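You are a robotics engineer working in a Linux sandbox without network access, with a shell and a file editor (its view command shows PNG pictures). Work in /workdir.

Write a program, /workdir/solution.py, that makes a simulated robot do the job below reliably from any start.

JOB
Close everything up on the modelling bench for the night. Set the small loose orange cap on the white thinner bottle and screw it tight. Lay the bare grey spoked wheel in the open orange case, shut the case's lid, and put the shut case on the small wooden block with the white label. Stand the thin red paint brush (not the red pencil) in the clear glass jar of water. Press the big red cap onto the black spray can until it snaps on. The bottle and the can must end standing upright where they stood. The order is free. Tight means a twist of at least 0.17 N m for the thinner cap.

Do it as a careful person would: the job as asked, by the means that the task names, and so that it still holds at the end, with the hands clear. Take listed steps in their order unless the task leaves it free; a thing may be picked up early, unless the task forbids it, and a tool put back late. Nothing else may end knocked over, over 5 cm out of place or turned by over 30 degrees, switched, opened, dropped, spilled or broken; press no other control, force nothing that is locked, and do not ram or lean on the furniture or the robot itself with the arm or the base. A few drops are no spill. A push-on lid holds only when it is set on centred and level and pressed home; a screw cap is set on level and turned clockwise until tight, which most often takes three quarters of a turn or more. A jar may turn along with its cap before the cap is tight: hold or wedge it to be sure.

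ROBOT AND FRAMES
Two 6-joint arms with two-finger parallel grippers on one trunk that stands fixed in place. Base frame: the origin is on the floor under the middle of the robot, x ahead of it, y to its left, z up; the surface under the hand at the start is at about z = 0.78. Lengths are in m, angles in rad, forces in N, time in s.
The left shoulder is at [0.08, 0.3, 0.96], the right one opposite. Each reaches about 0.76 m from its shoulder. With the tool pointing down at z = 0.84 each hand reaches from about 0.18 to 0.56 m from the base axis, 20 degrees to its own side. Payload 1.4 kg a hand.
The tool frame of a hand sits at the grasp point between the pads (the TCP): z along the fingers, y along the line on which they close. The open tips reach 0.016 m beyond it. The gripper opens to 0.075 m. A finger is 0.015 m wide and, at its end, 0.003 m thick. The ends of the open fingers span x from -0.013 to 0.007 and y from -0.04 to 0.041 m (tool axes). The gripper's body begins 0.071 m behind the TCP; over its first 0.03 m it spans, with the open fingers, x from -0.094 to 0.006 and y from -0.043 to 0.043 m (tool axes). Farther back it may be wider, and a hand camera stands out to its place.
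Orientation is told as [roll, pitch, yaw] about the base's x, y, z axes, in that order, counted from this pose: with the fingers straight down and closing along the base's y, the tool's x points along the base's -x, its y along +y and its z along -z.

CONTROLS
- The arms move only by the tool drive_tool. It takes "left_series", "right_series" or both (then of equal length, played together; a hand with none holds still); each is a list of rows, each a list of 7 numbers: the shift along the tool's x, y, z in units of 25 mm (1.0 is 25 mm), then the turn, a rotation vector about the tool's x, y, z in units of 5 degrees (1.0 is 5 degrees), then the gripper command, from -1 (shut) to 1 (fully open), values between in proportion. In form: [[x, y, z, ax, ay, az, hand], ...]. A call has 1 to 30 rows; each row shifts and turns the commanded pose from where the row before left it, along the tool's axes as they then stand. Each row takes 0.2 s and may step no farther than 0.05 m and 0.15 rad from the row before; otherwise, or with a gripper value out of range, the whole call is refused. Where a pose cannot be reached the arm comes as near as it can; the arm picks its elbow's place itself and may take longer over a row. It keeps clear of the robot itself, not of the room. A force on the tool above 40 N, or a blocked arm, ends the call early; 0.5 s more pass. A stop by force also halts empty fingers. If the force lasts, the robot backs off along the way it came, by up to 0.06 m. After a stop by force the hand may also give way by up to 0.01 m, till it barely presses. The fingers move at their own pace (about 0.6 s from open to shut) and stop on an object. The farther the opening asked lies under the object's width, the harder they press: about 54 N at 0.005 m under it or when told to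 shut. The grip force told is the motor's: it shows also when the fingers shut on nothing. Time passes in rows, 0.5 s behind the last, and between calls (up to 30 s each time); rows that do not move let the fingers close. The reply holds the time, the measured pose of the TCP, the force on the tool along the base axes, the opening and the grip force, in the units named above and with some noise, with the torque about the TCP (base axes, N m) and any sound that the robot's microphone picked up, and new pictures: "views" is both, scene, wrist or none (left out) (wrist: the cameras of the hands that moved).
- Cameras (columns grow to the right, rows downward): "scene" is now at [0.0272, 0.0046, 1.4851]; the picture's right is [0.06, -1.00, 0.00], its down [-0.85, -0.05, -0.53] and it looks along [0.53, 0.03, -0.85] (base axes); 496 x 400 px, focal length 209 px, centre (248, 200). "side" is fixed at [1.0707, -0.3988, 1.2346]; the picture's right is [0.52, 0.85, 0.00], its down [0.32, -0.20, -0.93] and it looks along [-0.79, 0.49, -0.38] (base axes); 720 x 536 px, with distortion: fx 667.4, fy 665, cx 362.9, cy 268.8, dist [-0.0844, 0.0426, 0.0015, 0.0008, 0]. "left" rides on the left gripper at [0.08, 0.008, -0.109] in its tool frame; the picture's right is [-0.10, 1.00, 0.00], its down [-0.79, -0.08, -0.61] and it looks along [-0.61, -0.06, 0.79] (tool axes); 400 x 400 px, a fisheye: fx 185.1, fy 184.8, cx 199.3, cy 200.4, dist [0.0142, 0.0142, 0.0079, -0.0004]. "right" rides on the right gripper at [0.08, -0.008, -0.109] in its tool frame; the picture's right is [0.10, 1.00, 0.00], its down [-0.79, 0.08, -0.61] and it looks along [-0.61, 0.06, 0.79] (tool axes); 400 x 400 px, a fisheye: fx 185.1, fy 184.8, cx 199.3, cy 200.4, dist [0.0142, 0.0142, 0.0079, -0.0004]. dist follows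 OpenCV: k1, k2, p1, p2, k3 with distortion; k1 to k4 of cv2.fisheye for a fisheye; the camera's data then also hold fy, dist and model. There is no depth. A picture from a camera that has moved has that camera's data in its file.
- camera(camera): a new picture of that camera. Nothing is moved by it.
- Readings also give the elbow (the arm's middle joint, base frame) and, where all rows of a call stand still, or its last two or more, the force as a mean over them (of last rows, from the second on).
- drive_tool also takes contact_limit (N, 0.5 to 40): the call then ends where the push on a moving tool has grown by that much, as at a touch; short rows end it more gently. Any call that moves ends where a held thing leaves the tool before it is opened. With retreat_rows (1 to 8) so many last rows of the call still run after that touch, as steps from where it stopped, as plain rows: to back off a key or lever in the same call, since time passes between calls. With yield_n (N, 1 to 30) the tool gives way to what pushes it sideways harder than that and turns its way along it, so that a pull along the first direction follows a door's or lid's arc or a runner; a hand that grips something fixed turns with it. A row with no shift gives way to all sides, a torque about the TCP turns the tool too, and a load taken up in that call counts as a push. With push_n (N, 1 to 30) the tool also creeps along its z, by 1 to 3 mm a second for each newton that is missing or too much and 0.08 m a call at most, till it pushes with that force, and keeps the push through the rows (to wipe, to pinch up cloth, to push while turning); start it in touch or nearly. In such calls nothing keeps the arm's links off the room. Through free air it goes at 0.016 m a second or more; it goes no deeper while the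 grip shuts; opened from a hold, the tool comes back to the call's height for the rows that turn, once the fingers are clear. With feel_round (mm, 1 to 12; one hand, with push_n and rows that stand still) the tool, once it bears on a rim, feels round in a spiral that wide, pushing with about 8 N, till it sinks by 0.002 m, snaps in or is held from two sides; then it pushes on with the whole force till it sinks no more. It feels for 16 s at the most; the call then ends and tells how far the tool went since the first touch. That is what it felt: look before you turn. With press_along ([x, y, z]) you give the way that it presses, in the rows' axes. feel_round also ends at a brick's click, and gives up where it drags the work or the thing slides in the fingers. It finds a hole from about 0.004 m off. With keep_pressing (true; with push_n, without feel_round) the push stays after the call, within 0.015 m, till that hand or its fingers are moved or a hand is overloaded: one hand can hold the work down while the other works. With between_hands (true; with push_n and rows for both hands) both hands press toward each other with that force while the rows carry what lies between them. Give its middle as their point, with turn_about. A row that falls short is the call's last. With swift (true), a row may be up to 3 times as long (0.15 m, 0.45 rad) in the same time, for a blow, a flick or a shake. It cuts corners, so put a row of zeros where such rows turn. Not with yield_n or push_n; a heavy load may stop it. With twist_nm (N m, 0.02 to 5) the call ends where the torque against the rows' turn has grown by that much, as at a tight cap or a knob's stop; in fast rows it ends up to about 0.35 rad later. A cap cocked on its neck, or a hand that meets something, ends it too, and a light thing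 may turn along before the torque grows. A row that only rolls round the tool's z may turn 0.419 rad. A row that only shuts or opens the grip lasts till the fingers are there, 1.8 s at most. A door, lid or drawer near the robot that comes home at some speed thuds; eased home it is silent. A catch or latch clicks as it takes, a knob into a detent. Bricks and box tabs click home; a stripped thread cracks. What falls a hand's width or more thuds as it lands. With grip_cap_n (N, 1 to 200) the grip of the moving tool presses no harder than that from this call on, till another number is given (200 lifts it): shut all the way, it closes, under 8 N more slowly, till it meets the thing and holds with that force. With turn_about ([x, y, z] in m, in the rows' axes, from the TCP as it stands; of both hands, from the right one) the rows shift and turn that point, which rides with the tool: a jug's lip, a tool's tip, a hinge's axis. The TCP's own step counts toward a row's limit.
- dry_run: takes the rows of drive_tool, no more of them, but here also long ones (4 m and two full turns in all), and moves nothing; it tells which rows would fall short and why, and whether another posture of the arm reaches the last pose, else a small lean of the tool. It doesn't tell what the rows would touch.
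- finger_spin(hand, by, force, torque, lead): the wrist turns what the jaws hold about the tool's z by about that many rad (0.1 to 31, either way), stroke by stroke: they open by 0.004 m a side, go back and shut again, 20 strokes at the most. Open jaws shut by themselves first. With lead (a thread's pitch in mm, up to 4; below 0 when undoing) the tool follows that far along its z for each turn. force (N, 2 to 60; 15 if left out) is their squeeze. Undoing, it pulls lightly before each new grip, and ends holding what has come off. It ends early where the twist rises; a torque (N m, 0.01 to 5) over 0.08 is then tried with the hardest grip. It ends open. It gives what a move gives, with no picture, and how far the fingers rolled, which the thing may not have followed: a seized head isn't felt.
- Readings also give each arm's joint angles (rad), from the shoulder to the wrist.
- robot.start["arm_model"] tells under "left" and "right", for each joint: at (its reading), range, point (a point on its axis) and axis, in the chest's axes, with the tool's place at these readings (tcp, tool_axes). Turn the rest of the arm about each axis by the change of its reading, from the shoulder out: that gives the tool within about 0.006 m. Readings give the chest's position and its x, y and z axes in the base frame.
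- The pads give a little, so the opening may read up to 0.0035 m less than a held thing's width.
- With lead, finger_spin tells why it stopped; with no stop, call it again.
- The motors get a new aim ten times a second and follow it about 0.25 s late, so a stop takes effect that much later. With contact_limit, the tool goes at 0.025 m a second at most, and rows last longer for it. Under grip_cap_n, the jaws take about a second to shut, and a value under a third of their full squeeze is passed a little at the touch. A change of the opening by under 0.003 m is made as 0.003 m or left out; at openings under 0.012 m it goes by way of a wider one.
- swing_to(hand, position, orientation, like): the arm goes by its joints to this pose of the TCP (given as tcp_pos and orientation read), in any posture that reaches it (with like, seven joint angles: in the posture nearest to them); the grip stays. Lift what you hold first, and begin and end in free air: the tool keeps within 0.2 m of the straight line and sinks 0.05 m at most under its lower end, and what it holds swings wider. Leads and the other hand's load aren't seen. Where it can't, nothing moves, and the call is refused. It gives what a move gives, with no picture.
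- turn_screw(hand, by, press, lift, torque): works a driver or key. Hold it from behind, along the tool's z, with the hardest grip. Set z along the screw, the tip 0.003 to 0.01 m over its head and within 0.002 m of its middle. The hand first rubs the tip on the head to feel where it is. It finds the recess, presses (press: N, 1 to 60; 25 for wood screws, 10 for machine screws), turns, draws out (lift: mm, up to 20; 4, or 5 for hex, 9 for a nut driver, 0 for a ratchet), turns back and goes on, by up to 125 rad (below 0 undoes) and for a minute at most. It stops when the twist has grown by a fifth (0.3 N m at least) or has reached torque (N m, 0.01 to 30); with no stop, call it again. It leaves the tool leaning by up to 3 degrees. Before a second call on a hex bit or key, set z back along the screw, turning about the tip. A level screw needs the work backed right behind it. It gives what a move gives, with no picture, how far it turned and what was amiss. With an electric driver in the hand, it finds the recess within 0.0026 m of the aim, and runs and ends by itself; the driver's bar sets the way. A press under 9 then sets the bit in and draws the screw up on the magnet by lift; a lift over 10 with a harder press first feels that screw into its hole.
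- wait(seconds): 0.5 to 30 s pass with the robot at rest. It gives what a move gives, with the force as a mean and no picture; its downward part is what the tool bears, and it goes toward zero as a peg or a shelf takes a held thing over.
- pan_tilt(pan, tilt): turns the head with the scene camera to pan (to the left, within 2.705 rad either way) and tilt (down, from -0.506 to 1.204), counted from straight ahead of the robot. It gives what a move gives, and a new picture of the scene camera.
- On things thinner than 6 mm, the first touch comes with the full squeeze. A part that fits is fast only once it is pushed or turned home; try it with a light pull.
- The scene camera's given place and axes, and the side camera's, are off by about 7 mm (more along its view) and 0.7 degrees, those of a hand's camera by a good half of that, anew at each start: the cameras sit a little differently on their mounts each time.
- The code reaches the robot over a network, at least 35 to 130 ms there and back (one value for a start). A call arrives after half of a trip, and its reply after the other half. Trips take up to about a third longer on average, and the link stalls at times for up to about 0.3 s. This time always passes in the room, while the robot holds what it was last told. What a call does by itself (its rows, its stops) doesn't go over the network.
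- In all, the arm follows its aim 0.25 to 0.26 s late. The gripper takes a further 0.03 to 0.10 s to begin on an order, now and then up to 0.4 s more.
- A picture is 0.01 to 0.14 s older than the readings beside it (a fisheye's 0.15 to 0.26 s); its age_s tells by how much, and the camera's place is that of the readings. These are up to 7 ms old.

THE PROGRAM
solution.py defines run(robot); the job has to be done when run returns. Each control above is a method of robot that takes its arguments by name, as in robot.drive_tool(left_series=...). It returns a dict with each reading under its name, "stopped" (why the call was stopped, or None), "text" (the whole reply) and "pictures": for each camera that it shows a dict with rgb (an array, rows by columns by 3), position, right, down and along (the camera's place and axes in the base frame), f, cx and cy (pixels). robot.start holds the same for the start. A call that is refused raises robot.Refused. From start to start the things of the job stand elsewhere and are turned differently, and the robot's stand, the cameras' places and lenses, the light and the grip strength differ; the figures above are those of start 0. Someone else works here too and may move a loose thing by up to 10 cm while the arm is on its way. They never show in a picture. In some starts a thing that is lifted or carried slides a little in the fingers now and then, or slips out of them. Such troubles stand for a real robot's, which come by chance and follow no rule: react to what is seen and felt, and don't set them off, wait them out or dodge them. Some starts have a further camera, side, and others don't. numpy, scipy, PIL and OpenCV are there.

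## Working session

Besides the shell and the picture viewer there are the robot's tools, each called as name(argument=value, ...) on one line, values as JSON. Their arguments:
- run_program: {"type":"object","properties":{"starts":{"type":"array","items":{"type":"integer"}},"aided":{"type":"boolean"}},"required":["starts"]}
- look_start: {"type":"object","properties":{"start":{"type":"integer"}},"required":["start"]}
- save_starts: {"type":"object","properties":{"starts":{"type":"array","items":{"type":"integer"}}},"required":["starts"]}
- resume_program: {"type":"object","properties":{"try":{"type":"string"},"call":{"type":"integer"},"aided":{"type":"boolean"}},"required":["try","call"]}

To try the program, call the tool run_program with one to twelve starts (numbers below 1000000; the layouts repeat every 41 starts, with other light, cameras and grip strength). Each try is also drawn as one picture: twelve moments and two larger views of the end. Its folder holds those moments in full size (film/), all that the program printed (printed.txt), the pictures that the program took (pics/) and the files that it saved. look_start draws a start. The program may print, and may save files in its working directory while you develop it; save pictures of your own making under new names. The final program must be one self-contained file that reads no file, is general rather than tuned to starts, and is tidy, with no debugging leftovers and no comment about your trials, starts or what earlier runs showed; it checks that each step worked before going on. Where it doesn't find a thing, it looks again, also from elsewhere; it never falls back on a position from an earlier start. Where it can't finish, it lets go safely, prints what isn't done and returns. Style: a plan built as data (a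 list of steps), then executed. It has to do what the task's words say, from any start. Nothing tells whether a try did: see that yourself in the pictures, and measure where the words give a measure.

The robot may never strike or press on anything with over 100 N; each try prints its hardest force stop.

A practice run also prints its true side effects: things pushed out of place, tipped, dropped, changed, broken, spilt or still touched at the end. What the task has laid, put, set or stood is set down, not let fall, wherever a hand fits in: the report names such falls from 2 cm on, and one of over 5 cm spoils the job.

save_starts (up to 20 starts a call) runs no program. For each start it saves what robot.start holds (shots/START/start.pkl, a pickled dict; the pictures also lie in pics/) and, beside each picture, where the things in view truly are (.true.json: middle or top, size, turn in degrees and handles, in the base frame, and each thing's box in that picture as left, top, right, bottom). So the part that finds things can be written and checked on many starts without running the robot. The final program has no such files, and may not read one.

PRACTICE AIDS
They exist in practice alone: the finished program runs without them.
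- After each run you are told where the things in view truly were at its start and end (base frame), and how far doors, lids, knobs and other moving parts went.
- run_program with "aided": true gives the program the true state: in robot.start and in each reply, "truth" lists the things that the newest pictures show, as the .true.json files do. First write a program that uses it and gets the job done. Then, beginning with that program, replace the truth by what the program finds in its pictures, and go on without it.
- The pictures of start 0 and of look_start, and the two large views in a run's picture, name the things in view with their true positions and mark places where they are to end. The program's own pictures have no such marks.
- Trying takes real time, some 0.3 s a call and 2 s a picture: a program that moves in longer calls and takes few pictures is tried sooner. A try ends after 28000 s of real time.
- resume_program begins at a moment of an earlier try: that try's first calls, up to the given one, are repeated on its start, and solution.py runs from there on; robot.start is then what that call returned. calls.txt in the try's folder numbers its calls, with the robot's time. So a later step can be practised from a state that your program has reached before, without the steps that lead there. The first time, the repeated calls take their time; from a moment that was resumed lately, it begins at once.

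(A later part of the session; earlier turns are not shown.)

```bash
cd /workdir && cat src/d_hand.py
```

```text
# ---------------------------------------------------------------- the hands

OPEN = 0.075
PLAY = np.radians([0.25, 0.55, 0.35, 0.22, 0.25, 0.25])     # by which friction makes each joint trail
CAMERA_BALLS = np.array([(0.083, 0, -0.113, 0.021), (0.05, 0, -0.117, 0.013), (0.025, 0, -0.119, 0.013), (0, 0, -0.12, 0.013)])
STIFFNESS = np.array([80, 80, 80, 10, 10, 10])     # of the joints, in N m per rad
DROOP = np.radians([0, 0.15, 0, 0, 0, 0])


class Trouble(Exception):
    """A step did not go as planned."""


class NoWay(Trouble):
    """The arm has no room or no reach for something."""


def check(holds, complaint):
    if not holds:
        raise Trouble(complaint)


@functools.cache
def gripper_points(width, spacing=0.006):
    """Points on the edges of the gripper, the fingers first."""
    points = []
    for part in gripper_parts(width)[2:]:
        for a, b in ((0, 4), (1, 5), (2, 6), (3, 7), (0, 2), (1, 3)):
            points.append(np.linspace(part[a], part[b], int(np.linalg.norm(part[a] - part[b]) / spacing / 1.5) + 2)[:-1])
    for part in gripper_parts(width)[:2]:
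        points.append(box_edges((part[-1] - part[0]) / 2, 0.02) + part.mean(0))
    return np.unique(np.concatenate(points).round(5), axis=0)


class Hand:
    """One arm with its gripper. Joint angles are as the robot reads them, poses are as they truly are."""

    def __init__(self, robot, side):
        self.robot, self.side = robot, side
        self.sign = 1 if side == "left" else -1
        self.arm = Arm(robot.start, side)
        self.zero, self.base, self.mount = np.zeros(6), np.zeros(3), np.eye(4)
        self.read(robot.start)
        self.rest = self.aim = self.read_joints
        self.parking = self.arm.solve(frame([0.25, 0.58 * self.sign, 1.02], pointing(self.sign, 0.2)))
        self.shunned = []                                        # postures in which the arm was stopped
        self.opening = OPEN
        self.balance = np.ones(3)
        self.load, self.trail = None, []                         # what it holds, and the postures that it has come through since

    def take(self, thing, middle):
        """Note that the fingers hold a thing, whose origin lies so far along their line from their middle."""
        self.load, self.source, self.held_width = thing, thing.T, self.width
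        self.hold = inverse(self.pose) @ thing.T
        self.hold[1, 3] = middle
        self.first_hold, self.trail = self.hold, []

    @property
    def cargo(self):
        """Points of the held thing, in the tool's frame."""
        return apply(self.hold, self.load.outline) if self.load else None

    def read(self, reply):
        R = Rotation.from_euler("xyz", reply[self.side + "_orientation"]).as_matrix() @ pointing(0)
        self.read_pose = frame(reply[self.side + "_tcp_pos"], R)
        self.read_joints = self.arm.solve(self.read_pose)
        self.width = reply[self.side + "_width"]
        self.force = np.array(reply.get(self.side + "_mean force", reply[self.side + "_force"]))
        self.torque = np.array(reply[self.side + "_torque"])

    @property
    def pose(self):
        return self.pose_at(self.read_joints)

    def pose_at(self, q):
        return shifted(self.arm.forward(q + self.zero), self.base)

    def joints_for(self, T):
        return self.arm.solve(shifted(T, -self.base)) - self.zero

    def slack(self, T):
        return self.arm.slack(self.joints_for(T))

    def raised(self, q, by):
        """A posture with the shoulder and the elbow turned up."""
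        return np.clip(q + by * np.array([0, -1, -0.5, 0.5, 0, 0]), self.arm.limits[:, 0] + 0.1, self.arm.limits[:, 1] - 0.1)

    @property
    def parked(self):
        return np.abs(self.read_joints - self.parking).max() < 0.1

    def balls(self, q):
        """The tool's pose, and the middles and radii of balls that fill the arm and the camera."""
        T, links = self.arm.links(q + self.zero)
        middles = [links[..., k, :] * (1 - s) + links[..., k + 1, :] * s for k in (0, 1) for s in np.arange(6) / 6]
        middles = np.concatenate([np.stack(middles, -2), links[..., 2:, :], apply(T, CAMERA_BALLS[:, :3])], -2)
        return shifted(T, self.base), middles + self.base, np.r_[[0.04] * 12, 0.047, 0.042, 0.038, CAMERA_BALLS[:, 3]]

    def body(self, q, width, load=None):
        """Middles and radii of balls for the whole arm: its gripper and the points of a load are balls of no size."""
        T, middles, radii = self.balls(q)
        points = np.concatenate([gripper_points(round(width, 3))] + ([] if load is None else [load]))
        return np.concatenate([middles, apply(T, points)], -2), np.r_[radii, np.zeros(len(points))]

    def distance(self, points, q, width):
        """How far points are from this arm in a posture."""
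        T, middles, radii = self.balls(q)
        squares = (points ** 2).sum(-1)[..., None] - 2 * points @ middles.T + (middles ** 2).sum(-1)
        room = (np.sqrt(np.abs(squares)) - radii).min(-1)
        local = (points - T[:3, 3]) @ T[:3, :3]
        near = np.linalg.norm(local - [-0.04, 0, -0.06], axis=-1) < 0.2
        if near.any():
            room[near] = np.min([room[near]] + [Convex(part).distance(local[near]) for part in gripper_parts(width)], 0)
        return room

    def leading(self, path):
        """Aims that take the joints along a path: ahead of them by their play."""
        lead, aims = self.aim + DROOP - self.read_joints, []
        for step, q in zip(np.diff([self.read_joints, *path], axis=0), path):
            lead = np.clip(lead + 2 * step, -PLAY, PLAY)
            aims.append(q + lead - DROOP)
        return aims

    def give(self, q, force, point):
        """By how much the aim must lie beyond a posture for a point of the tool to exert a force."""
        places = apply(self.arm.forward(np.vstack([q, q + 1e-5 * np.eye(6)])), point[None])[:, 0]
        return (places[1:] - places[0]) @ force / 1e-5 / STIFFNESS

    def nudging(self, goal):
        """An aim that pushes the joints that are off their goal and leaves the others slack."""
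        lead, miss = self.aim + DROOP - self.read_joints, goal - self.read_joints
        pushed = goal + np.sign(miss) * np.clip(np.sign(miss) * lead, 0.75 * PLAY, 2.5 * PLAY)
        eased = self.read_joints + lead - np.clip(0.6 * lead, -0.6 * PLAY, 0.6 * PLAY)
        return np.where(np.abs(miss) > np.radians(0.08), pushed, eased) - DROOP

    def rows(self, aims):
        """Rows for drive_tool that lead the command through these aims."""
        T = self.arm.forward([self.aim, *aims])
        self.aim = aims[-1]
        D = inverse(T[:-1]) @ T[1:]
        return np.c_[D[:, :3, 3] / 0.025, rotvec(D[:, :3, :3]) / np.radians(5), np.full(len(D), 2 * self.opening / OPEN - 1)].round(6)

    def paced(self, corners, stride=0.035):
        """A path through joint angles, cut into steps that one row can make."""
        path = [self.read_joints]
        for q in corners:
            T = self.arm.forward(np.linspace(path[-1], q, 11))
            need = max(max(d / stride, a / (3.2 * stride)) for d, a in map(gap, T, T[1:]))
            path += list(np.linspace(path[-1], q, int(10 * need) + 2)[1:])
        return np.array(path[1:])

    def straight(self, T, stride=0.012):
        """The path of the joints for a straight move of the tool."""
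        distance, angle = gap(self.pose, T)
        path = self.joints_for(between(self.pose, T, int(max(distance, angle / 5) / stride) + 1))
        if self.arm.slack(path).min() < -0.06:
            raise NoWay("the %s arm does not reach there" % self.side)
        return np.clip(path, *self.arm.limits.T)


class Rig:
    """The robot with what it knows of the bench."""

    def __init__(self, robot):
        self.robot = robot
        self.hands = [Hand(robot, side) for side in HANDS]
        self.things = job_things()
        self.head_mount, self.head_balance = np.eye(4), np.ones(3)
        self.heard, self.last_seen = "", {}
        self.chance = np.random.default_rng(0)

    def other(self, hand):
        return self.hands[hand is self.hands[0]]

    def note(self, reply):
        self.heard += str(reply.get("heard", ""))
        for hand in self.hands:
            hand.read(reply)
            if hand.load:
                hand.load.T = hand.pose @ hand.hold
        return reply

    def check_loads(self):
        for hand in self.hands:
            if hand.load and hand.width < 0.4 * hand.held_width:
                thing, hand.load = hand.load, None
                self.last_seen[thing], thing.T = thing.T, None
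                raise Trouble("the %s has slipped out" % thing.name)

    def command(self, aims, rest=0, views="none", expect="torque grew", **options):
        """Lead the hands' commands through their aims together. Any stop but the expected one is trouble."""
        count = max(map(len, aims.values())) + rest
        ways = {hand: np.array([hand.aim, *way] + [way[-1]] * (count - len(way))) for hand, way in aims.items()}
        poses = [hand.arm.forward(way) for hand, way in ways.items()]
        cuts = np.max([[int(max(d / 0.042, a / 0.135)) + 1 for d, a in map(gap, T, T[1:])] for T in poses], 0)
        series = {hand.side + "_series": hand.rows(np.vstack([np.linspace(a, b, n + 1)[1:] for a, b, n in zip(way, way[1:], cuts)]))
                  for hand, way in ways.items()}
        count = cuts.sum()
        for part in np.array_split(np.arange(count), -(-count // 30)):
            reply = self.note(self.robot.drive_tool(**{k: rows[part].tolist() for k, rows in series.items()}, **options,
                                                    views=views if part[-1] == count - 1 else "none"))
            short = "".join(reply[key] for key in reply if "out of reach" in key)
            if reply["stopped"] or short:
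                for hand in aims:
                    hand.aim = hand.read_joints
                if expect in (reply["stopped"] or "") or not reply["stopped"] and "would meet" not in short and part[-1] == count - 1:
                    break
                for hand in aims:
                    hand.shunned += [] if "left the tool" in str(reply["stopped"]) else [hand.read_joints]
                raise Trouble(reply["stopped"] or short)
            self.check_loads()
        return reply

    def drive(self, paths, **options):
        """Move hands along paths of their joints."""
        moved = {hand: np.abs(path[-1] - hand.read_joints) > 8 * PLAY for hand, path in paths.items()}
        reply = self.command({hand: hand.leading(path) for hand, path in paths.items()}, **options)
        for hand, path in paths.items():
            if not reply["stopped"]:
                hand.aim = hand.aim + 0.4 * moved[hand] * np.clip(hand.read_joints - path[-1], -2 * PLAY, 2 * PLAY)
        return reply

    def stay(self, hand, rows, **options):
        return self.command({hand: [hand.aim] * rows}, **options)

    def slide(self, hand, T, stride=0.012, **options):
        return self.drive({hand: hand.straight(T, stride)}, **options)

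    def settle(self, hand, T, within=0.0012, tries=4):
        """Nudge the tool until it stands where it should."""
        for _ in range(tries):
            distance, angle = gap(hand.pose, T)
            if distance < within and angle < 10 * within:
                break
            if distance > 0.006 or angle > 0.04:
                self.slide(hand, T, rest=1)
            else:
                self.command({hand: [hand.nudging(hand.joints_for(T))]}, rest=1)

    def press(self, hand, T, point, before, after, rest=2):
        """Let the force with which a point of the tool pushes down at the pose T change slowly."""
        q = hand.joints_for(T)
        forces = np.linspace(before, after, int(abs(after - before) / 4) + 2)[1:]
        return self.command({hand: [q + hand.give(q, -UP * force, point) for force in forces]}, rest=rest, expect="blocked")

    def grip(self, hand, opening, force=200, **options):
        hand.opening = float(np.clip(opening, 0, OPEN))
        return self.stay(hand, 3, grip_cap_n=force, **options)

    # ------------------------------------------------------------ free ways

    def clearances(self, hand, q, width, load=None, ignore=(), floor=BENCH):
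        """How far the arm keeps from a level, the other arm, the trunk and each thing (last axis), for each posture."""
        middles, radii = hand.body(q, width, load)
        other = self.other(hand)
        rooms = [middles[..., 2] - floor, other.distance(middles, other.read_joints, other.width) - 0.02,
                 np.where(np.arange(len(radii)) < 9, 1.0, trunk_distance(middles))]
        rooms += [thing.distance(middles) for thing in self.things.values()
                  if thing.T is not None and thing not in ignore and not (hand.load and hand.load in (thing, thing.base))]
        return np.stack([(room - radii).min(-1) for room in rooms], -1)

    def route(self, hand, goal):
        """Corners of a free way in joint space, high over everything that is low."""
        def room(q):
            return self.clearances(hand, q, max(hand.width, hand.opening), hand.cargo, floor=BENCH + 0.05)

        here = hand.read_joints
        ends = room(np.array([here, goal]))

        def free(corners):
            stops = np.array([here, *corners])
            way = np.vstack([np.linspace(a, b, int(np.abs(b - a).max() / 0.05) + 3) for a, b in zip(stops, stops[1:])])
            tips = hand.pose_at(way)[:, None, :3, 3]
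            need = np.min([end - 0.003 + 0.15 * np.linalg.norm(tips - tips[k], axis=-1) for k, end in zip((0, -1), ends)], 0)
            need = np.minimum(need, 0.03)
            return all((room(way[k::4]) >= need[k::4]).all() for k in range(min(4, len(way))))

        ways = [[goal]]
        for by in (0.1, 0.2, 0.35, 0.5, 0.7):
            ways += [[hand.raised((here + goal) / 2, by), goal], [hand.raised(here, by), hand.raised(goal, by), goal]]
        for spread in np.linspace(0.1, 0.6, 120):
            ways.append([hand.raised(q + self.chance.normal(0, spread / 2, 6), spread) for q in (here, goal)] + [goal])
        for corners in ways:
            if hand.arm.slack(np.array(corners)).min() > 0 and free(corners):
                return corners
        raise NoWay("no free way for the %s arm" % hand.side)

    def travel(self, hand, T):
        goal = hand.joints_for(T)
        if hand.arm.slack(goal) < 0:
            raise NoWay("the %s arm does not reach there" % hand.side)
        corners = self.route(hand, goal)
        hand.trail += [hand.read_joints, *corners[:-1]]
        self.drive({hand: hand.paced(corners)})

    def park(self, hand):
        if not hand.parked:
            self.drive({hand: hand.paced(self.route(hand, hand.parking))})

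    # ------------------------------------------------------------ looking

    def wrist_view(self, hand):
        return View(self.stay(hand, 2, views="wrist")["pictures"][hand.side], hand)

    def blockers(self, thing, hand=None):
        """The shapes that may hide a thing, with their poses."""
        shapes = [(other.looks, other.T) for other in self.things.values() if other is not thing and other.T is not None]
        if hand:
            other = self.other(hand)
            shapes.append(([Convex(part) for part in gripper_parts(other.width)], other.pose))
        return shapes

    def known(self, thing):
        return [other for other in self.things.values() if other.T is not None and other.looks and thing not in (other, other.base)]

    def look(self, hand, *things):
        """Take a picture and bring the poses of these things up to date. Tells whether all of them showed in it."""
        view = self.wrist_view(hand)
        return all([self.follow_load(hand, view) if thing is hand.load else self.follow(thing, view) for thing in things])

    def follow(self, thing, view):
        others = self.blockers(thing, view.hand)
        fit = fit_standing(thing, thing.T, [view], others)
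        if fit.length < 40:
            return False
        if fit.support < 0.8 * thing.plain and not thing.base:
            found = Overlay([view], self.known(thing), thing.place, 0.13).find(thing, others)
            needed = thing.plain * (0.9 if fit.support > 0.45 * thing.plain else 0.65)
            if found.support > max(needed, fit.support + 0.15) and found.length > 0.5 * fit.length:
                fit = found
        check(fit.support > (0.3 if thing.base else 0.45) * thing.plain, "the %s is not where it was" % thing.name)
        if fit.support > 0.6 * thing.plain:
            thing.T = fit.T
        if thing.base and thing.base.round:
            # A cap shows more plainly than what it is on.
            thing.base.T = frame(np.r_[thing.place[:2], BENCH])
        return True

    def follow_load(self, hand, view):
        """A held thing keeps its first hold, unless the picture clearly shows that it has slid or swung between the pads."""
        thing, guess, axes = hand.load, hand.pose @ hand.first_hold, hand.pose[:3, :3]
        lever = guess[:3, 3] - apply(hand.pose, np.array([[-0.003, 0, 0.01]]))[0]
        fits = []
        for shift, swing in ((0.002, 0.025), (0.006, 0.2)):
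            turns = axes * [0.015, swing, 0.015]
            freedom = np.block([[axes * [shift, 0.0015, shift], np.cross(turns.T, lever).T], [np.zeros((3, 3)), turns]])
            fits.append(Fit(thing.gripped(hand.width), guess, freedom, [view], self.blockers(thing)))
        slid = fits[1].support > fits[0].support + 0.1
        fit = fits[int(slid)]
        if fit.length < 25:
            return False
        check(fit.support > 0.4 * thing.plain, "the %s does not sit right in the fingers" % thing.name)
        thing.T, hand.hold = fit.T, inverse(hand.pose) @ fit.T
        if slid:
            hand.first_hold = hand.hold
        return True

    def seated(self, thing):
        """Whether a thing is on what it is to go on."""
        name, height, play = SEATS[thing.name]
        if thing.T is None or self.things[name].T is None:
            return False
        offset = thing.place - self.things[name].place
        return np.linalg.norm(offset[:2]) < play and abs(offset[2] - height) < 0.008

    def lid_shows(self, T, views):
        """Whether an open lid shows on the case at T."""
        case = self.things["case"]
        fit = Fit(lid_parts(), T @ lid_frame(np.radians(100)), np.diag([0.002] * 3 + [0.06] * 3), views, self.blockers(case))
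        log('   open lid %.2f/%d' % (fit.support, fit.length))
        return fit.worth > 0.42

    def locate(self, thing, last, views):
        """The best fit of a thing: on the bench near where it was last, on its seat, or else anywhere."""
        others, thing.T = self.blockers(thing), last
        fits = []
        if last is not None:
            fits += [Overlay(views, self.known(thing), thing.place, 0.2).find(thing, others), fit_standing(thing, last, views, others)]
            if thing.name in SEATS:
                name, height, _ = SEATS[thing.name]
                places = [np.r_[T[:2, 3], BENCH + height] for T in (last, self.things[name].T) if T is not None]
                fits += [fit_standing(thing, frame(place, last[:3, :3]), views, others) for place in places]
        if not any(fit.worth > 0.8 * thing.plain for fit in fits):
            fits.append(Overlay(views, self.known(thing)).find(thing, others))
        return max(fits, key=lambda fit: fit.worth)

    def take_stock(self, views):
        """Find every thing anew, and what it is on. What has been made fast on a thing goes along with it."""
        case, lid, wheel = (self.things[name] for name in ("case", "lid", "wheel"))
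        for thing in self.things.values():
            if thing.T is not None:
                self.last_seen[thing] = thing.T
        sought = [thing for thing in self.things.values() if thing.looks and not thing.fast]
        for thing in sought:
            thing.T = None
        for again in (False, True):
            for thing in sought:
                if again and thing.T is not None and thing.name not in ("red cap", "case", "can", "orange cap"):
                    continue
                if thing is case:
                    lid.open()
                fit = self.locate(thing, self.last_seen.get(thing), views)
                if thing is case and case in self.last_seen and not self.lid_shows(fit.T, views):
                    lid.shut()
                    fit = self.locate(case, self.last_seen[case], views)
                thing.T = fit.T if fit.worth > 0.75 * thing.plain else None
        for thing in self.things.values():
            if thing.fast and thing.round and thing.T is not None and thing.base.T is not None:
                thing.T = shifted(thing.base.T, UP * SEATS[thing.name][1])
            elif thing in sought and thing.name in SEATS:
                thing.base = self.things[SEATS[thing.name][0]] if self.seated(thing) else None
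        if wheel.fast and lid.angle:
            wheel.fast = False
            self.take_stock(views)

    def line_up(self, hand, goal, things, within=0.002):
        """Bring the tool to a pose that depends on where things are, looking at them from there."""
        self.slide(hand, goal(), 0.008)
        for _ in range(3):
            self.settle(hand, goal(), 0.6 * within)
            self.look(hand, *things)
            distance, angle = gap(hand.pose, goal())
            check(distance < 0.03 and angle < 0.5, "the %s is not where it was" % things[-1].name)
            if distance < within:
                return
        self.settle(hand, goal(), 0.6 * within)
        check(gap(hand.pose, goal())[0] < 0.007, "the %s hand does not get to the %s" % (hand.side, things[-1].name))

    def head_view(self):
        view = View(self.note(self.robot.pan_tilt(pan=0.0, tilt=1.0))["pictures"]["scene"])
        view.T, view.balance = view.told @ self.head_mount, self.head_balance
        return view

    def survey(self):
        """Lift both hands, take pictures from many postures and calibrate the arms on them."""
        for height in (0.94, 1.03):
            paths = {}
            for hand in self.hands:
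                poses = frame(np.r_[hand.pose[:2, 3], height], pointing(hand.read_joints[0], np.radians(np.arange(0, 60, 3))))
                paths[hand] = hand.paced([hand.joints_for(poses[np.argmax(hand.slack(poses) > 0.05)])])
            self.drive(paths)
        views = []
        for x, y, z, *angles in SURVEY:
            yaw, tilt, sway = np.radians(angles)
            reply = self.drive({h: h.paced([h.joints_for(frame([x, y * h.sign, z], pointing(yaw * h.sign, tilt) @ spin(0, sway * h.sign)))])
                                for h in self.hands}, rest=3, views="wrist")
            views += [View(reply["pictures"][hand.side], hand) for hand in self.hands]
        self.drive({hand: hand.paced([hand.parking]) for hand in self.hands})
        views.append(self.head_view())
        self.head_mount, agreed = calibrate(self.hands, views)
        for hand in self.hands:
            own = [view for view in views if view.hand is hand]
            hand.balance[:] = white_balance(own)
            for view in own:
                view.mask_gripper()
        self.head_balance[:] = white_balance(views[-1:])
        return views

    def tour(self):
        """Pictures of the bench from postures about those of the survey, as far as there is room for them."""
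        views = []
        for hand in self.hands:
            for x, y, z, *angles in np.array(SURVEY[:1] + SURVEY[3:8]) + self.chance.normal(0, [0.025, 0.025, 0, 10, 3, 3], (6, 6)):
                yaw, tilt, sway = np.radians(angles)
                T = frame([x, y * hand.sign, z + 0.02], pointing(yaw * hand.sign, tilt + 0.15) @ spin(0, sway * hand.sign))
                if hand.slack(T) > 0.03 and self.clearances(hand, hand.joints_for(T), hand.width, hand.cargo).min() > 0.025:
                    with contextlib.suppress(NoWay):
                        self.travel(hand, T)
                        views.append(self.wrist_view(hand))
            with contextlib.suppress(NoWay):
                self.park(hand)
        return views + [self.head_view()]


# Postures of the left hand for the survey (x, y, z, yaw, tilt, sway); the right hand mirrors them.
SURVEY = [(0.36, 0.32, 1.02, 0, 8, 0), (0.30, 0.45, 1.02, 25, 5, 0), (0.30, 0.30, 1.02, 60, 0, 0),
          (0.30, 0.30, 1.03, 0, 30, 0), (0.45, 0.30, 1.03, 0, 20, -25), (0.50, 0.25, 1.05, -15, 35, 0),
          (0.42, 0.20, 1.04, -45, 25, 0), (0.33, 0.18, 1.02, -90, 0, -10), (0.27, 0.20, 1.00, -20, 0, 0)]
```

```bash
cd /workdir && cat src/c_things.py src/f_plan.py
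```

```text
# ---------------------------------------------------------------- the things

class Convex:
    """The convex hull of some points, of one colour, with marks along its edges."""

    def __init__(self, points, colour=None):
        self.points, self.colour = points, colour
        self.hull = ConvexHull(points)
        self.faces = np.unique(self.hull.equations.round(5), axis=0)

    def distance(self, p):
        return (p @ self.faces[:, :3].T + self.faces[:, 3]).max(-1)

    def edges(self):
        """For each mark: its place, the stretch of edge that it stands for, and the normals of the faces that meet there."""
        marks, normals = [], self.hull.equations[:, :3]
        for i, neighbours in enumerate(self.hull.neighbors):
            for k, j in enumerate(neighbours):
                if i < j and normals[i] @ normals[j] < 0.9999:
                    a, b = self.points[np.delete(self.hull.simplices[i], k)]
                    count = int(np.linalg.norm(b - a) / 0.003) + 1
                    marks += [(a + (b - a) * (n + 0.5) / count, (b - a) / count, normals[i], normals[j]) for n in range(count)]
        return np.swapaxes(marks, 0, 1)

    def hides(self, eye, points):
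        """Whether it lies between the eye and each point."""
        start, end = (p @ self.faces[:, :3].T + self.faces[:, 3] + 0.0003 for p in (eye, points))
        crossing = start / np.where(start == end, 1e-12, start - end)
        enters = np.where(start > end, crossing, 0).max(-1)
        leaves = np.where(start < end, crossing, 1).min(-1)
        return np.maximum(enters, 0) < np.minimum(leaves, 1)


class Round(Convex):
    """A turned shape, from its outline of (radius, height) in millimetres."""

    def __init__(self, colour, *outline):
        self.outline = np.array(outline) / 1000
        angles = np.linspace(0, 2 * np.pi, 36, endpoint=False)
        super().__init__(np.array([(r * np.cos(a), r * np.sin(a), z) for r, z in self.outline for a in angles]), colour)

    def distance(self, p):
        r, z = np.hypot(p[..., 0], p[..., 1]), p[..., 2]
        normals = unit(np.diff(self.outline, axis=0))[:, ::-1] * [1, -1]
        side = np.max([(r - a[0]) * n[0] + (z - a[1]) * n[1] for a, n in zip(self.outline, normals)], 0)
        return np.maximum(side, np.maximum(self.outline[0, 1] - z, z - self.outline[-1, 1]))


def box(colour, low, high, T=np.eye(4)):
    """A box from two corners in millimetres, placed by T."""
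    low, high = np.array(low) / 1000, np.array(high) / 1000
    return Convex(apply(T, box_edges((high - low) / 2) + (low + high) / 2), colour)


def rod(colour, *outline):
    """A thin thing that lies along x, from its outline of (x, radius) in millimetres."""
    xs = np.r_[np.arange(outline[0][0], outline[-1][0], 12), outline[-1][0]]
    radii = np.interp(xs, *np.transpose(outline))
    return Convex(np.array([(x, r * np.cos(a), 2.5 + r * np.sin(a)) for x, r in zip(xs, radii) for a in np.arange(9) * np.pi / 4.5]) / 1000, colour)


def box_edges(half, spacing=0.012):
    corners = box_corners(-half, half)
    return np.concatenate([np.linspace(a, b, int(np.linalg.norm(a - b) / spacing) + 2)
                           for k, a in enumerate(corners) for b in corners[k + 1:] if (a != b).sum() == 1])


HINGE = np.array([0.0, 0.034, 0.024])


def lid_frame(angle):
    """The case's lid in the case's frame: the origin on the hinge, the free edge toward -y."""
    return frame(HINGE, spin(0, -angle))


def lid_parts(T=np.eye(4)):
    return [box("orange", (-45, -66.5, 0), (45, 0, 2.5), T), box("orange", (-12, -73, 0), (12, -66, 2.5), T)]


class Thing:
    """A thing of the job. T is its pose, with the origin in the middle of its foot; None while it is not known."""

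    def __init__(self, name, parts, levels, plain, width=0.0):
        self.name, self.parts, self.width = name, parts, width
        self.plain = plain                    # how much of its outline commonly shows
        self.base = None                      # what it has been put on or in
        self.fast = False                     # whether it has been made fast there
        self.levels = levels                  # heights in millimetres at which it is sought
        self.looks = self.bulk = parts        # its shape as it shows from near, and from afar
        self.round = isinstance(parts[0], Round)
        self.home = None                      # where it has to be brought back to
        self.T = None

    @property
    def place(self):
        return self.T[:3, 3]

    @property
    def points(self):
        return np.concatenate([part.points for part in self.parts])

    @property
    def outline(self):
        """Few points that mark out all of it."""
        return np.concatenate([part.points[::1 + len(part.points) // 30] for part in self.bulk])

    def gripped(self, width):
        """How it looks between the fingers: a thin cap gives."""
        give = (width + 0.001) / np.ptp(self.points[:, 1])
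        return [Convex(part.points * [1, give, 1], part.colour) for part in self.looks] if self.round and 0.85 < give < 0.98 else self.looks

    def distance(self, points):
        local = (points - self.place) @ self.T[:3, :3]
        return np.min([part.distance(local) for part in self.parts], 0)


class Lid(Thing):
    """The case's lid while it stands open. Once shut, it counts as a part of the case."""

    def __init__(self, case):
        self.name, self.parts, self.looks, self.base, self.fast = "lid", lid_parts(), [], case, False
        self.open()

    @property
    def T(self):
        return self.base.T @ lid_frame(self.angle) if self.angle and self.base.T is not None else None

    def open(self):
        self.angle, self.base.levels = np.radians(100), (12, 23, 78)
        walls = [((-45, -32.5, 0), (45, -29, 24)), ((-45, 29, 0), (45, 32.5, 24)), ((-45, -32.5, 0), (-41, 32.5, 24)),
                 ((41, -32.5, 0), (45, 32.5, 24)), ((-45, -32.5, 0), (45, 32.5, 2))]
        self.base.parts = [box("orange", (-45, -32.5, 0), (45, 32.5, 24))]
        self.base.bulk = self.base.parts + lid_parts(lid_frame(self.angle))
        self.base.looks = [box("orange", *wall) for wall in walls] + lid_parts(lid_frame(self.angle))

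    def shut(self):
        self.angle, self.base.levels = 0.0, (12, 25)
        self.base.parts = self.base.looks = self.base.bulk = [box("orange", (-45, -32.5, 0), (45, 32.5, 26.5)), lid_parts(lid_frame(0))[1]]


def job_things():
    case = Thing("case", [box("orange", (-45, -32.5, 0), (45, 32.5, 24))], (), 0.62, 0.064)
    bottle = [Round("dull", (20, 0), (22, 4), (22, 84), (10.5, 103)), Round("dull", (10, 103), (10, 115.5))]
    can = [Round("dull", (29, 0), (31.5, 6), (31.5, 14)), Round("dull", (31.5, 14), (31.5, 147.5)),
           Round("dull", (31, 147.5), (26, 155), (20.5, 162), (13.5, 167)), Round("dull", (8, 167), (8, 179))]
    jar = Thing("jar", [Round(None, (33, 0), (33, 65), (30, 78))], (8, 22, 36), 0.45)
    jar.looks = jar.bulk = [Round("olive", (31, 4), (31, 37))]          # of the jar, only the water shows
    return {thing.name: thing for thing in (
        Thing("red cap", [Round("red", (32.6, 0), (32.1, 46), (31, 49), (28.5, 51))], (12, 45), 0.85, 0.060),
        case, Lid(case),
        Thing("can", can, (12, 78, 110, 145), 0.42),
        Thing("orange cap", [Round("orange", (12.7, 0), (12.7, 14))], (12,), 0.78, 0.025),
        Thing("wheel", [Round("grey", (24.7, 0.5), (27, 3.5), (27.7, 7), (27, 10.5), (24.7, 13), (21, 14))], (8,), 0.92, 0.055),
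        Thing("bottle", bottle, (12, 45, 78, 110), 0.45, 0.043),
        Thing("block", [box("pale", (-50, -70, 0), (50, 70, 18))], (17,), 0.4),
        Thing("brush", [rod("red", (-85, 1.3), (0, 2.3), (55, 2.3)), rod("grey", (55, 2.2), (78, 1.5), (86, 0.6))], (2.5,), 0.52, 0.0032),
        jar)}


# What each thing is to go on, how high its foot then is over that thing's, and how far off its middle it may be.
SEATS = {"orange cap": ("bottle", 0.107, 0.008), "red cap": ("can", 0.148, 0.010),
         "wheel": ("case", 0.002, 0.018), "case": ("block", 0.018, 0.025)}


def trunk_distance(points):
    """How far points are from the robot's own beam and shoulders, with the margin that it keeps to them."""
    x, y, z = np.moveaxis(points, -1, 0)
    return np.minimum(np.maximum(x - 0.165, z - 0.875), np.maximum(np.hypot(x - 0.06, np.abs(y) - 0.3) - 0.07, z - 1.03))


# ---------------------------------------------------------------- the plan

def placed(name):
    return lambda things: things[name].base is not None


def fast(name):
    return lambda things: things[name].fast


def thinner_closed(things):
    return things["orange cap"].fast and things["bottle"].home is None


# What is to be done, by which action, the things that must be known for it, what must be so before it, and what is so after it.
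Step = collections.namedtuple("Step", "what action things needs done")

PLAN = [
    Step("set the orange cap on the bottle", set_thinner_cap, ("orange cap", "bottle"), None, placed("orange cap")),
    Step("lay the wheel in the case", lay_wheel, ("wheel", "case"), None, placed("wheel")),
    Step("shut the case", shut_case, ("case",), placed("wheel"), fast("wheel")),
    Step("put the case on the block", put_case, ("case", "block"), fast("wheel"), placed("case")),
    Step("screw the orange cap tight", screw_thinner_cap, ("bottle",), placed("orange cap"), thinner_closed),
    Step("press the red cap onto the can", cap_can, ("red cap", "can"), None, fast("red cap")),
    Step("stand the brush in the jar", stand_brush, ("jar",), None, fast("brush")),
]
ATTEMPTS = 5


def withdraw(rig, hand):
    """Move the hand a little way off whatever it is at, upward or back along the fingers, wherever there is most room."""
    poses = [shifted(hand.pose @ frame([0, 0, -back]), UP * rise) for rise, back in ((0.05, 0), (0.04, 0.03), (0.02, 0.04), (0.02, 0))]
    goals = [q for q in hand.joints_for(np.array(poses)) if hand.arm.slack(q) > 0] + [hand.raised(hand.read_joints, 0.08)]
    ways = np.linspace(hand.read_joints, goals, 5)[1:]
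    room = np.minimum(rig.clearances(hand, ways, hand.width, hand.cargo, floor=BENCH - 0.03), 0.01).sum((0, 2))
    rig.drive({hand: hand.paced([goals[np.argmax(room - 0.001 * np.arange(len(goals)))]], 0.012)})


def put_back(rig, hand):
    """Set the held thing down where it lay, or on a free spot near there. With no other way, the arm goes back as it came."""
    thing = hand.load
    poses, costs = spots_around(hand.source[:3, 3])
    carry = Carry(thing, [], hand.held_width + 0.015, lambda: column(np.concatenate([hand.source[None], poses]), 0.03),
                  costs=np.r_[0, costs + 0.5], width=hand.held_width)
    carry.hand = hand
    try:
        _, carry.way = carry.best_goal(rig, hand, inverse(hand.hold))
        if carry.way is None:
            raise NoWay("no place for the " + thing.name)
        rig.travel(hand, carry.tool(carry.goal(-1)))
    except NoWay:
        carry.way = 0
        rig.drive({hand: hand.paced([hand.read_joints, *hand.trail[::-1]])})
    carry.set_down(rig)
    release(rig, hand, carry.opening, 0.03)


def clear_hands(rig):
    """After trouble: put down what is held, let go, and take both hands out of the way."""
    for _ in range(4):
        for hand in rig.hands[::-1]:
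            with contextlib.suppress(Trouble, rig.robot.Refused):
                if hand.load or not hand.parked:
                    rig.stay(hand, 2)
                    if not hand.load:
                        rig.grip(hand, max(hand.opening, hand.width + 0.015))
                    withdraw(rig, hand)
                    if hand.load:
                        put_back(rig, hand)
                    rig.park(hand)


def run(robot):
    rig, attempts = Rig(robot), collections.Counter()
    rig.take_stock(rig.survey())
    while True:
        open_steps = [step for step in PLAN if not step.done(rig.things)]
        ready = [step for step in open_steps if attempts[step] < ATTEMPTS and (not step.needs or step.needs(rig.things))]
        if not ready:
            break
        step = min(ready, key=lambda step: attempts[step] // 2)
        attempts[step] += 1
        try:
            log('=====', step.what)
            check(not any(hand.load for hand in rig.hands), "the hands are not free")
            for name in step.things:
                check(rig.things[name].T is not None, "the %s is not to be seen" % name)
            step.action(rig)
            for hand in rig.hands:
                rig.park(hand)
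        except (Trouble, robot.Refused) as trouble:
            print("Trouble in the step to %s: %s" % (step.what, trouble))
            log('TROUBLE', trouble)
            clear_hands(rig)
            with contextlib.suppress(Trouble, robot.Refused):
                rig.take_stock(rig.tour())
    for step in open_steps:
        print("Not done:", step.what)
```

```bash
cd /workdir && for s in 43 58; do echo "=== $s"; awk '/===== .*block/{f=1} f' runs/026_start$s/log.txt | head -50 | cut -c1-230; done
```

```text
=== 43
===== put the case on the block
plan case 0.68 left q [-52.  42.  90.  28. -23. -45.] [-29.  52.  68.  30.  -3.  -4.]
  #85 t184  l n24 p[375 -51 850] F[ 4 -5  1] w74.6 g0   
  #86 t185  l n2 p[374 -51 849] F[ 2 -2  1] w74.6 g0   pic
      =  case e[-3 -6  1] yaw0 tilt0/0 sup 0.78/439 
  #87 t186  l n2 p[377 -48 838] F[-1  0  1] w74.6 g0   
  #88 t187  l n2 p[376 -47 833] F[-2  2  0] w74.6 g0   
  #89 t188  l n2 p[377 -47 834] F[-1  1 -2] w74.6 g0   
  #90 t189  l n2 p[379 -49 837] F[ 0  0 -3] w74.6 g0   
  #91 t190  l n2 p[378 -49 836] F[ 2 -3  0] w74.6 g0   
  #92 t191  l n2 p[378 -49 836] F[ 2 -3 -1] w74.6 g0   pic
      =  case e[-3 -6  2] yaw0 tilt0/0 sup 0.77/450 
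  #93 t192  l n5 p[380 -49 809] F[ 1 -1  2] w74.6 g0   
  #94 t193  l n2 p[379 -50 807] F[-2  2  3] w74.6 g0   
  #95 t194  l n2 p[380 -49 806] F[-1  2  1] w74.6 g0   
  #96 t195  l n2 p[379 -49 804] F[2 0 2] w74.6 g0   
  #97 t196  l n2 p[377 -47 802] F[-2  5  1] w74.6 g0   
  #98 t197  l n2 p[377 -47 802] F[-3  4  1] w74.6 g0   pic
      =  case e[-3 -7  0] yaw-0 tilt0/0 sup 0.75/379 
  #99 t198  l n3 p[374 -46 802] F[ 3 -3 -2] w74.6 g0   
  #100 t200  l n2 p[372 -48 802] F[ 0  0 -1] w74.6 g0   
  #101 t200  l n2 p[372 -48 802] F[ 0  0 -1] w74.6 g0   pic
      =  case e[-4 -8  1] yaw-0 tilt0/0 sup 0.77/378 
  #102 t202  l n3 p[368 -48 803] F[ 3 -3  0] w74.6 g0   
  #103 t203  l n2 p[368 -48 803] F[ 3 -4 -1] w74.6 g0   pic
      =  case e[-4 -8  1] yaw-0 tilt0/0 sup 0.78/382 
  #104 t204  l n2 p[364 -49 803] F[ 3 -3 -1] w74.6 g0   
  #105 t205  l n3 p[364 -49 803] F[ 2 -3  0] w64.7 g60   
  #106 t207  l n4 p[361 -47 816] F[-1  0 -3] w64.7 g60   
  #107 t208  l n2 p[361 -47 816] F[ 0  0 -3] w64.7 g60   pic
      = held case e[-2 -7  2] yaw1 tilt1/0 sup 0.75/382 0.77/386 
  #108 t209  l n3 p[360 -45 848] F[ 0  0 -4] w64.7 g60   
  #109 t211  l n15 p[440 -35 974] F[0 0 0] w0.0 g35 STOP row 7 (left): the held thing left the tool;   
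TROUBLE stopped in row 7 (left hand): the held thing left the tool; the commanded pose is now the measured one
  #110 t212  l n2 p[440 -35 974] F[0 0 0] w0.0 g36   
  #111 t213  l n2 p[440 -35 974] F[0 0 0] w0.0 g35   
  #112 t215  l n3 p[440 -35 974] F[0 0 0] w15.0 g0   
  #113 t216  l n5 p[ 440  -34 1023] F[-5  6 -5] w15.0 g0   
  #114 t222  l n25 p[ 252  580 1021] F[ 1 -1  0] w15.0 g0   
  #115 t225  l n10 p[ 398  284 1041] F[1 0 0] w15.0 g0   
  #116 t226  l n2 p[ 399  283 1041] F[3 0 1] w15.0 g0   pic
  #117 t227  l n4 p[ 318  322 1053] F[1 0 4] w15.0 g0   
  #118 t228  l n2 p[ 318  322 1053] F[ 1 -1  2] w15.0 g0   pic
  #119 t230  l n5 p[ 448  304 1051] F[-7  3 -5] w15.0 g0   
  #120 t231  l n2 p[ 448  304 1052] F[-5  2 -3] w15.0 g0   pic
  #121 t232  l n6 p[ 432  250 1073] F[ 4 -1  3] w15.0 g0   
  #122 t233  l n2 p[ 432  250 1073] F[ 3 -1  3] w15.0 g0   pic
  #123 t235  l n6 p[ 470  178 1060] F[-8  2 -6] w15.0 g0   
  #124 t236  l n2 p[ 470  178 1060] F[-5  2 -4] w15.0 g0   pic
  #125 t239  l n12 p[ 309  168 1045] F[ 4 -2  4] w15.0 g0   
=== 58
===== put the case on the block
plan case 0.75 right q [ 43.  17. 133.  -0.  -4.  -2.] [39. 49. 73. 33. 19. 40.]
  #94 t194  r n26 p[315 -48 853] F[-1 -1  1] w74.4 g0   
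  #95 t195  r n2 p[314 -48 853] F[0 0 2] w74.4 g0   pic
      =  case e[0 5 0] yaw-0 tilt0/0 sup 0.69/446 
  #96 t196  r n3 p[315 -46 836] F[0 0 2] w74.4 g0   
  #97 t197  r n2 p[315 -46 836] F[1 0 2] w74.4 g0   pic
      =  case e[0 5 0] yaw-0 tilt0/0 sup 0.69/462 
  #98 t198  r n5 p[317 -44 806] F[ 1 -1  3] w74.4 g0   
  #99 t199  r n2 p[318 -44 805] F[-2 -1  2] w74.4 g0   
  #100 t200  r n2 p[318 -44 805] F[0 0 1] w74.4 g0   
  #101 t201  r n2 p[317 -44 805] F[1 1 1] w74.4 g0   
  #102 t202  r n2 p[317 -44 805] F[0 0 1] w74.4 g0   
  #103 t203  r n2 p[317 -44 805] F[0 0 2] w74.4 g0   pic
      =  case e[-1  6  0] yaw-1 tilt0/0 sup 0.76/364 
  #104 t204  r n2 p[317 -44 805] F[ 3  1 -1] w74.4 g0   
  #105 t205  r n2 p[314 -48 802] F[ 2  1 -1] w74.4 g0   
  #106 t206  r n2 p[314 -48 802] F[-1  0 -2] w74.4 g0   
  #107 t207  r n2 p[314 -47 803] F[ 0  0 -1] w74.4 g0   
  #108 t208  r n2 p[314 -47 803] F[ 1  1 -2] w74.4 g0   pic
      =  case e[0 5 1] yaw-1 tilt0/0 sup 0.74/375 
  #109 t209  r n2 p[312 -52 803] F[3 2 0] w74.4 g0   
  #110 t210  r n2 p[312 -52 803] F[ 3  1 -1] w74.4 g0   pic
      =  case e[-1  5  1] yaw-1 tilt0/0 sup 0.73/361 
  #111 t211  r n2 p[312 -54 804] F[ 3  2 -2] w74.4 g0   
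  #112 t212  r n3 p[311 -55 804] F[1 1 0] w64.2 g52   
  #113 t214  r n4 p[310 -56 815] F[ 1  1 -3] w64.2 g53   
  #114 t215  r n2 p[310 -56 815] F[ 0  0 -3] w64.2 g53   pic
      = held case e[0 5 1] yaw-2 tilt1/0 sup 0.67/373 0.67/373 
  #115 t216  r n3 p[308 -58 847] F[ 0  0 -5] w64.2 g53   
  #116 t218  r n14 p[410 -24 928] F[1 1 1] w0.0 g38 STOP row 5 (right): the held thing left the tool;   
TROUBLE stopped in row 5 (right hand): the held thing left the tool; the commanded pose is now the measured one
  #117 t219  r n2 p[409 -24 928] F[1 1 0] w0.0 g39   
  #118 t220  r n2 p[409 -24 928] F[0 0 0] w0.0 g38   
  #119 t221  r n3 p[409 -24 928] F[-1  0  0] w15.1 g0   
  #120 t223  r n5 p[410 -25 978] F[ 0  0 -2] w15.1 g0   
  #121 t228  r n21 p[ 249 -581 1019] F[-2  5 -5] w15.1 g0   
  #122 t230  l n11 p[ 397  282 1042] F[ 1  1 -1] w74.9 g0   
  #123 t231  l n2 p[ 397  282 1042] F[2 0 1] w74.9 g0   pic
  #124 t233  l n4 p[ 317  321 1053] F[2 0 4] w74.9 g0   
  #125 t234  l n2 p[ 317  321 1052] F[ 2 -1  3] w74.9 g0   pic
  #126 t235  l n5 p[ 447  306 1055] F[-6  4 -6] w74.9 g0   
  #127 t236  l n2 p[ 448  306 1055] F[-2  1 -1] w74.9 g0   pic
  #128 t238  l n6 p[ 429  248 1070] F[2 0 2] w74.9 g0   
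  #129 t239  l n2 p[ 429  248 1070] F[ 2 -1  2] w74.9 g0   pic
  #130 t241  l n6 p[ 469  176 1058] F[-6  1 -5] w74.9 g0   
  #131 t242  l n2 p[ 469  176 1058] F[-4  2 -3] w74.9 g0   pic
  #132 t245  l n12 p[ 311  164 1044] F[ 3 -2  2] w74.9 g0   
  #133 t246  l n2 p[ 311  163 1044] F[ 2 -1  1] w74.9 g0   pic
  #134 t251  l n26 p[ 248  581 1021] F[-3 -4 -4] w74.9 g0   
```

```bash
cd /workdir && ls runs | tr '\n' ' '; echo; ls runs/026_start43; grep -l "left the tool\|slipped" runs/*/log.txt runs/*/printed.txt 2>/dev/null; grep -h "left the tool" runs/*/log.txt | cut -c1-150 | head -20
```

```text
003_start0 004_start13 004_start3 004_start7 005_start0 005_start36 005_start5 006_start0 007_start0 007_start1 008_start0 008_start36 008_start5 009_start0 010_start0 010_start36 011_start0 012_start0 013_start0 014_start0 015_start0 016_start0 016_start36 017_start0 018_start0 018_start36 019_start0 020_start0 020_start7 021_start12 021_start15 021_start18 021_start22 021_start29 021_start31 021_start36 021_start6 022_start0 022_start15 022_start22 022_start6 023_start0 023_start15 024_start41 024_start47 024_start53 024_start56 024_start59 024_start63 024_start70 024_start77 025_start42 025_start43 025_start44 025_start45 025_start46 025_start47 025_start48 025_start49 025_start50 025_start51 025_start52 025_start64 026_start43 026_start44 026_start45 026_start46 026_start48 026_start49 026_start50 026_start51 026_start54 026_start55 026_start57 026_start58 
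cal.pkl
calls.pkl
calls.txt
film
film.png
log.txt
pics
printed.txt
solution.py
runs/019_start0/log.txt
runs/020_start7/log.txt
runs/021_start12/log.txt
runs/025_start48/log.txt
runs/025_start50/log.txt
runs/026_start43/log.txt
runs/026_start58/log.txt
runs/020_start7/printed.txt
runs/025_start48/printed.txt
runs/025_start50/printed.txt
runs/026_start43/printed.txt
runs/026_start58/printed.txt
  #194 t405.1  r n5 p[ 444.4 -247.8  906.5] F[ 6. -3.  1.] M[-0.05 -0.02  0.01] w24.8 g54  STOP row 5 (left): the held thing left the tool;  {'stops s
  #149 t259.6  l n3 p[480.3 368.4 846.1] F[-1. -0. -2.] M[ 0.   -0.01  0.01] w0.0 g40  STOP row 3 (left): the held thing left the tool;  {'stopped in 
TROUBLE stopped in row 3 (left hand): the held thing left the tool; the commanded pose is now the measured one
  #94 t161.3  r n3 p[309.9   6.1 849.1] F[1. 1. 0.] M[-0.02 -0.01  0.  ] w38.4 g0  STOP row 3 (right): the held thing left the tool;  {'stopped in row
<run_path>.Trouble: stopped in row 3 (right hand): the held thing left the tool; the commanded pose is now the measured one
  #162 t331  r n3 p[ 405 -134  914] F[5 0 0] w24.8 g54 STOP row 3 (left): the held thing left the tool;   
TROUBLE stopped in row 3 (left hand): the held thing left the tool; the commanded pose is now the measured one
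  #194 t354  r n3 p[386 -35 917] F[ 6 -1  3] w24.6 g59 STOP row 3 (left): the held thing left the tool;   
TROUBLE stopped in row 3 (left hand): the held thing left the tool; the commanded pose is now the measured one
  #109 t211  l n15 p[440 -35 974] F[0 0 0] w0.0 g35 STOP row 7 (left): the held thing left the tool;   
TROUBLE stopped in row 7 (left hand): the held thing left the tool; the commanded pose is now the measured one
  #116 t218  r n14 p[410 -24 928] F[1 1 1] w0.0 g38 STOP row 5 (right): the held thing left the tool;   
TROUBLE stopped in row 5 (right hand): the held thing left the tool; the commanded pose is now the measured one
```

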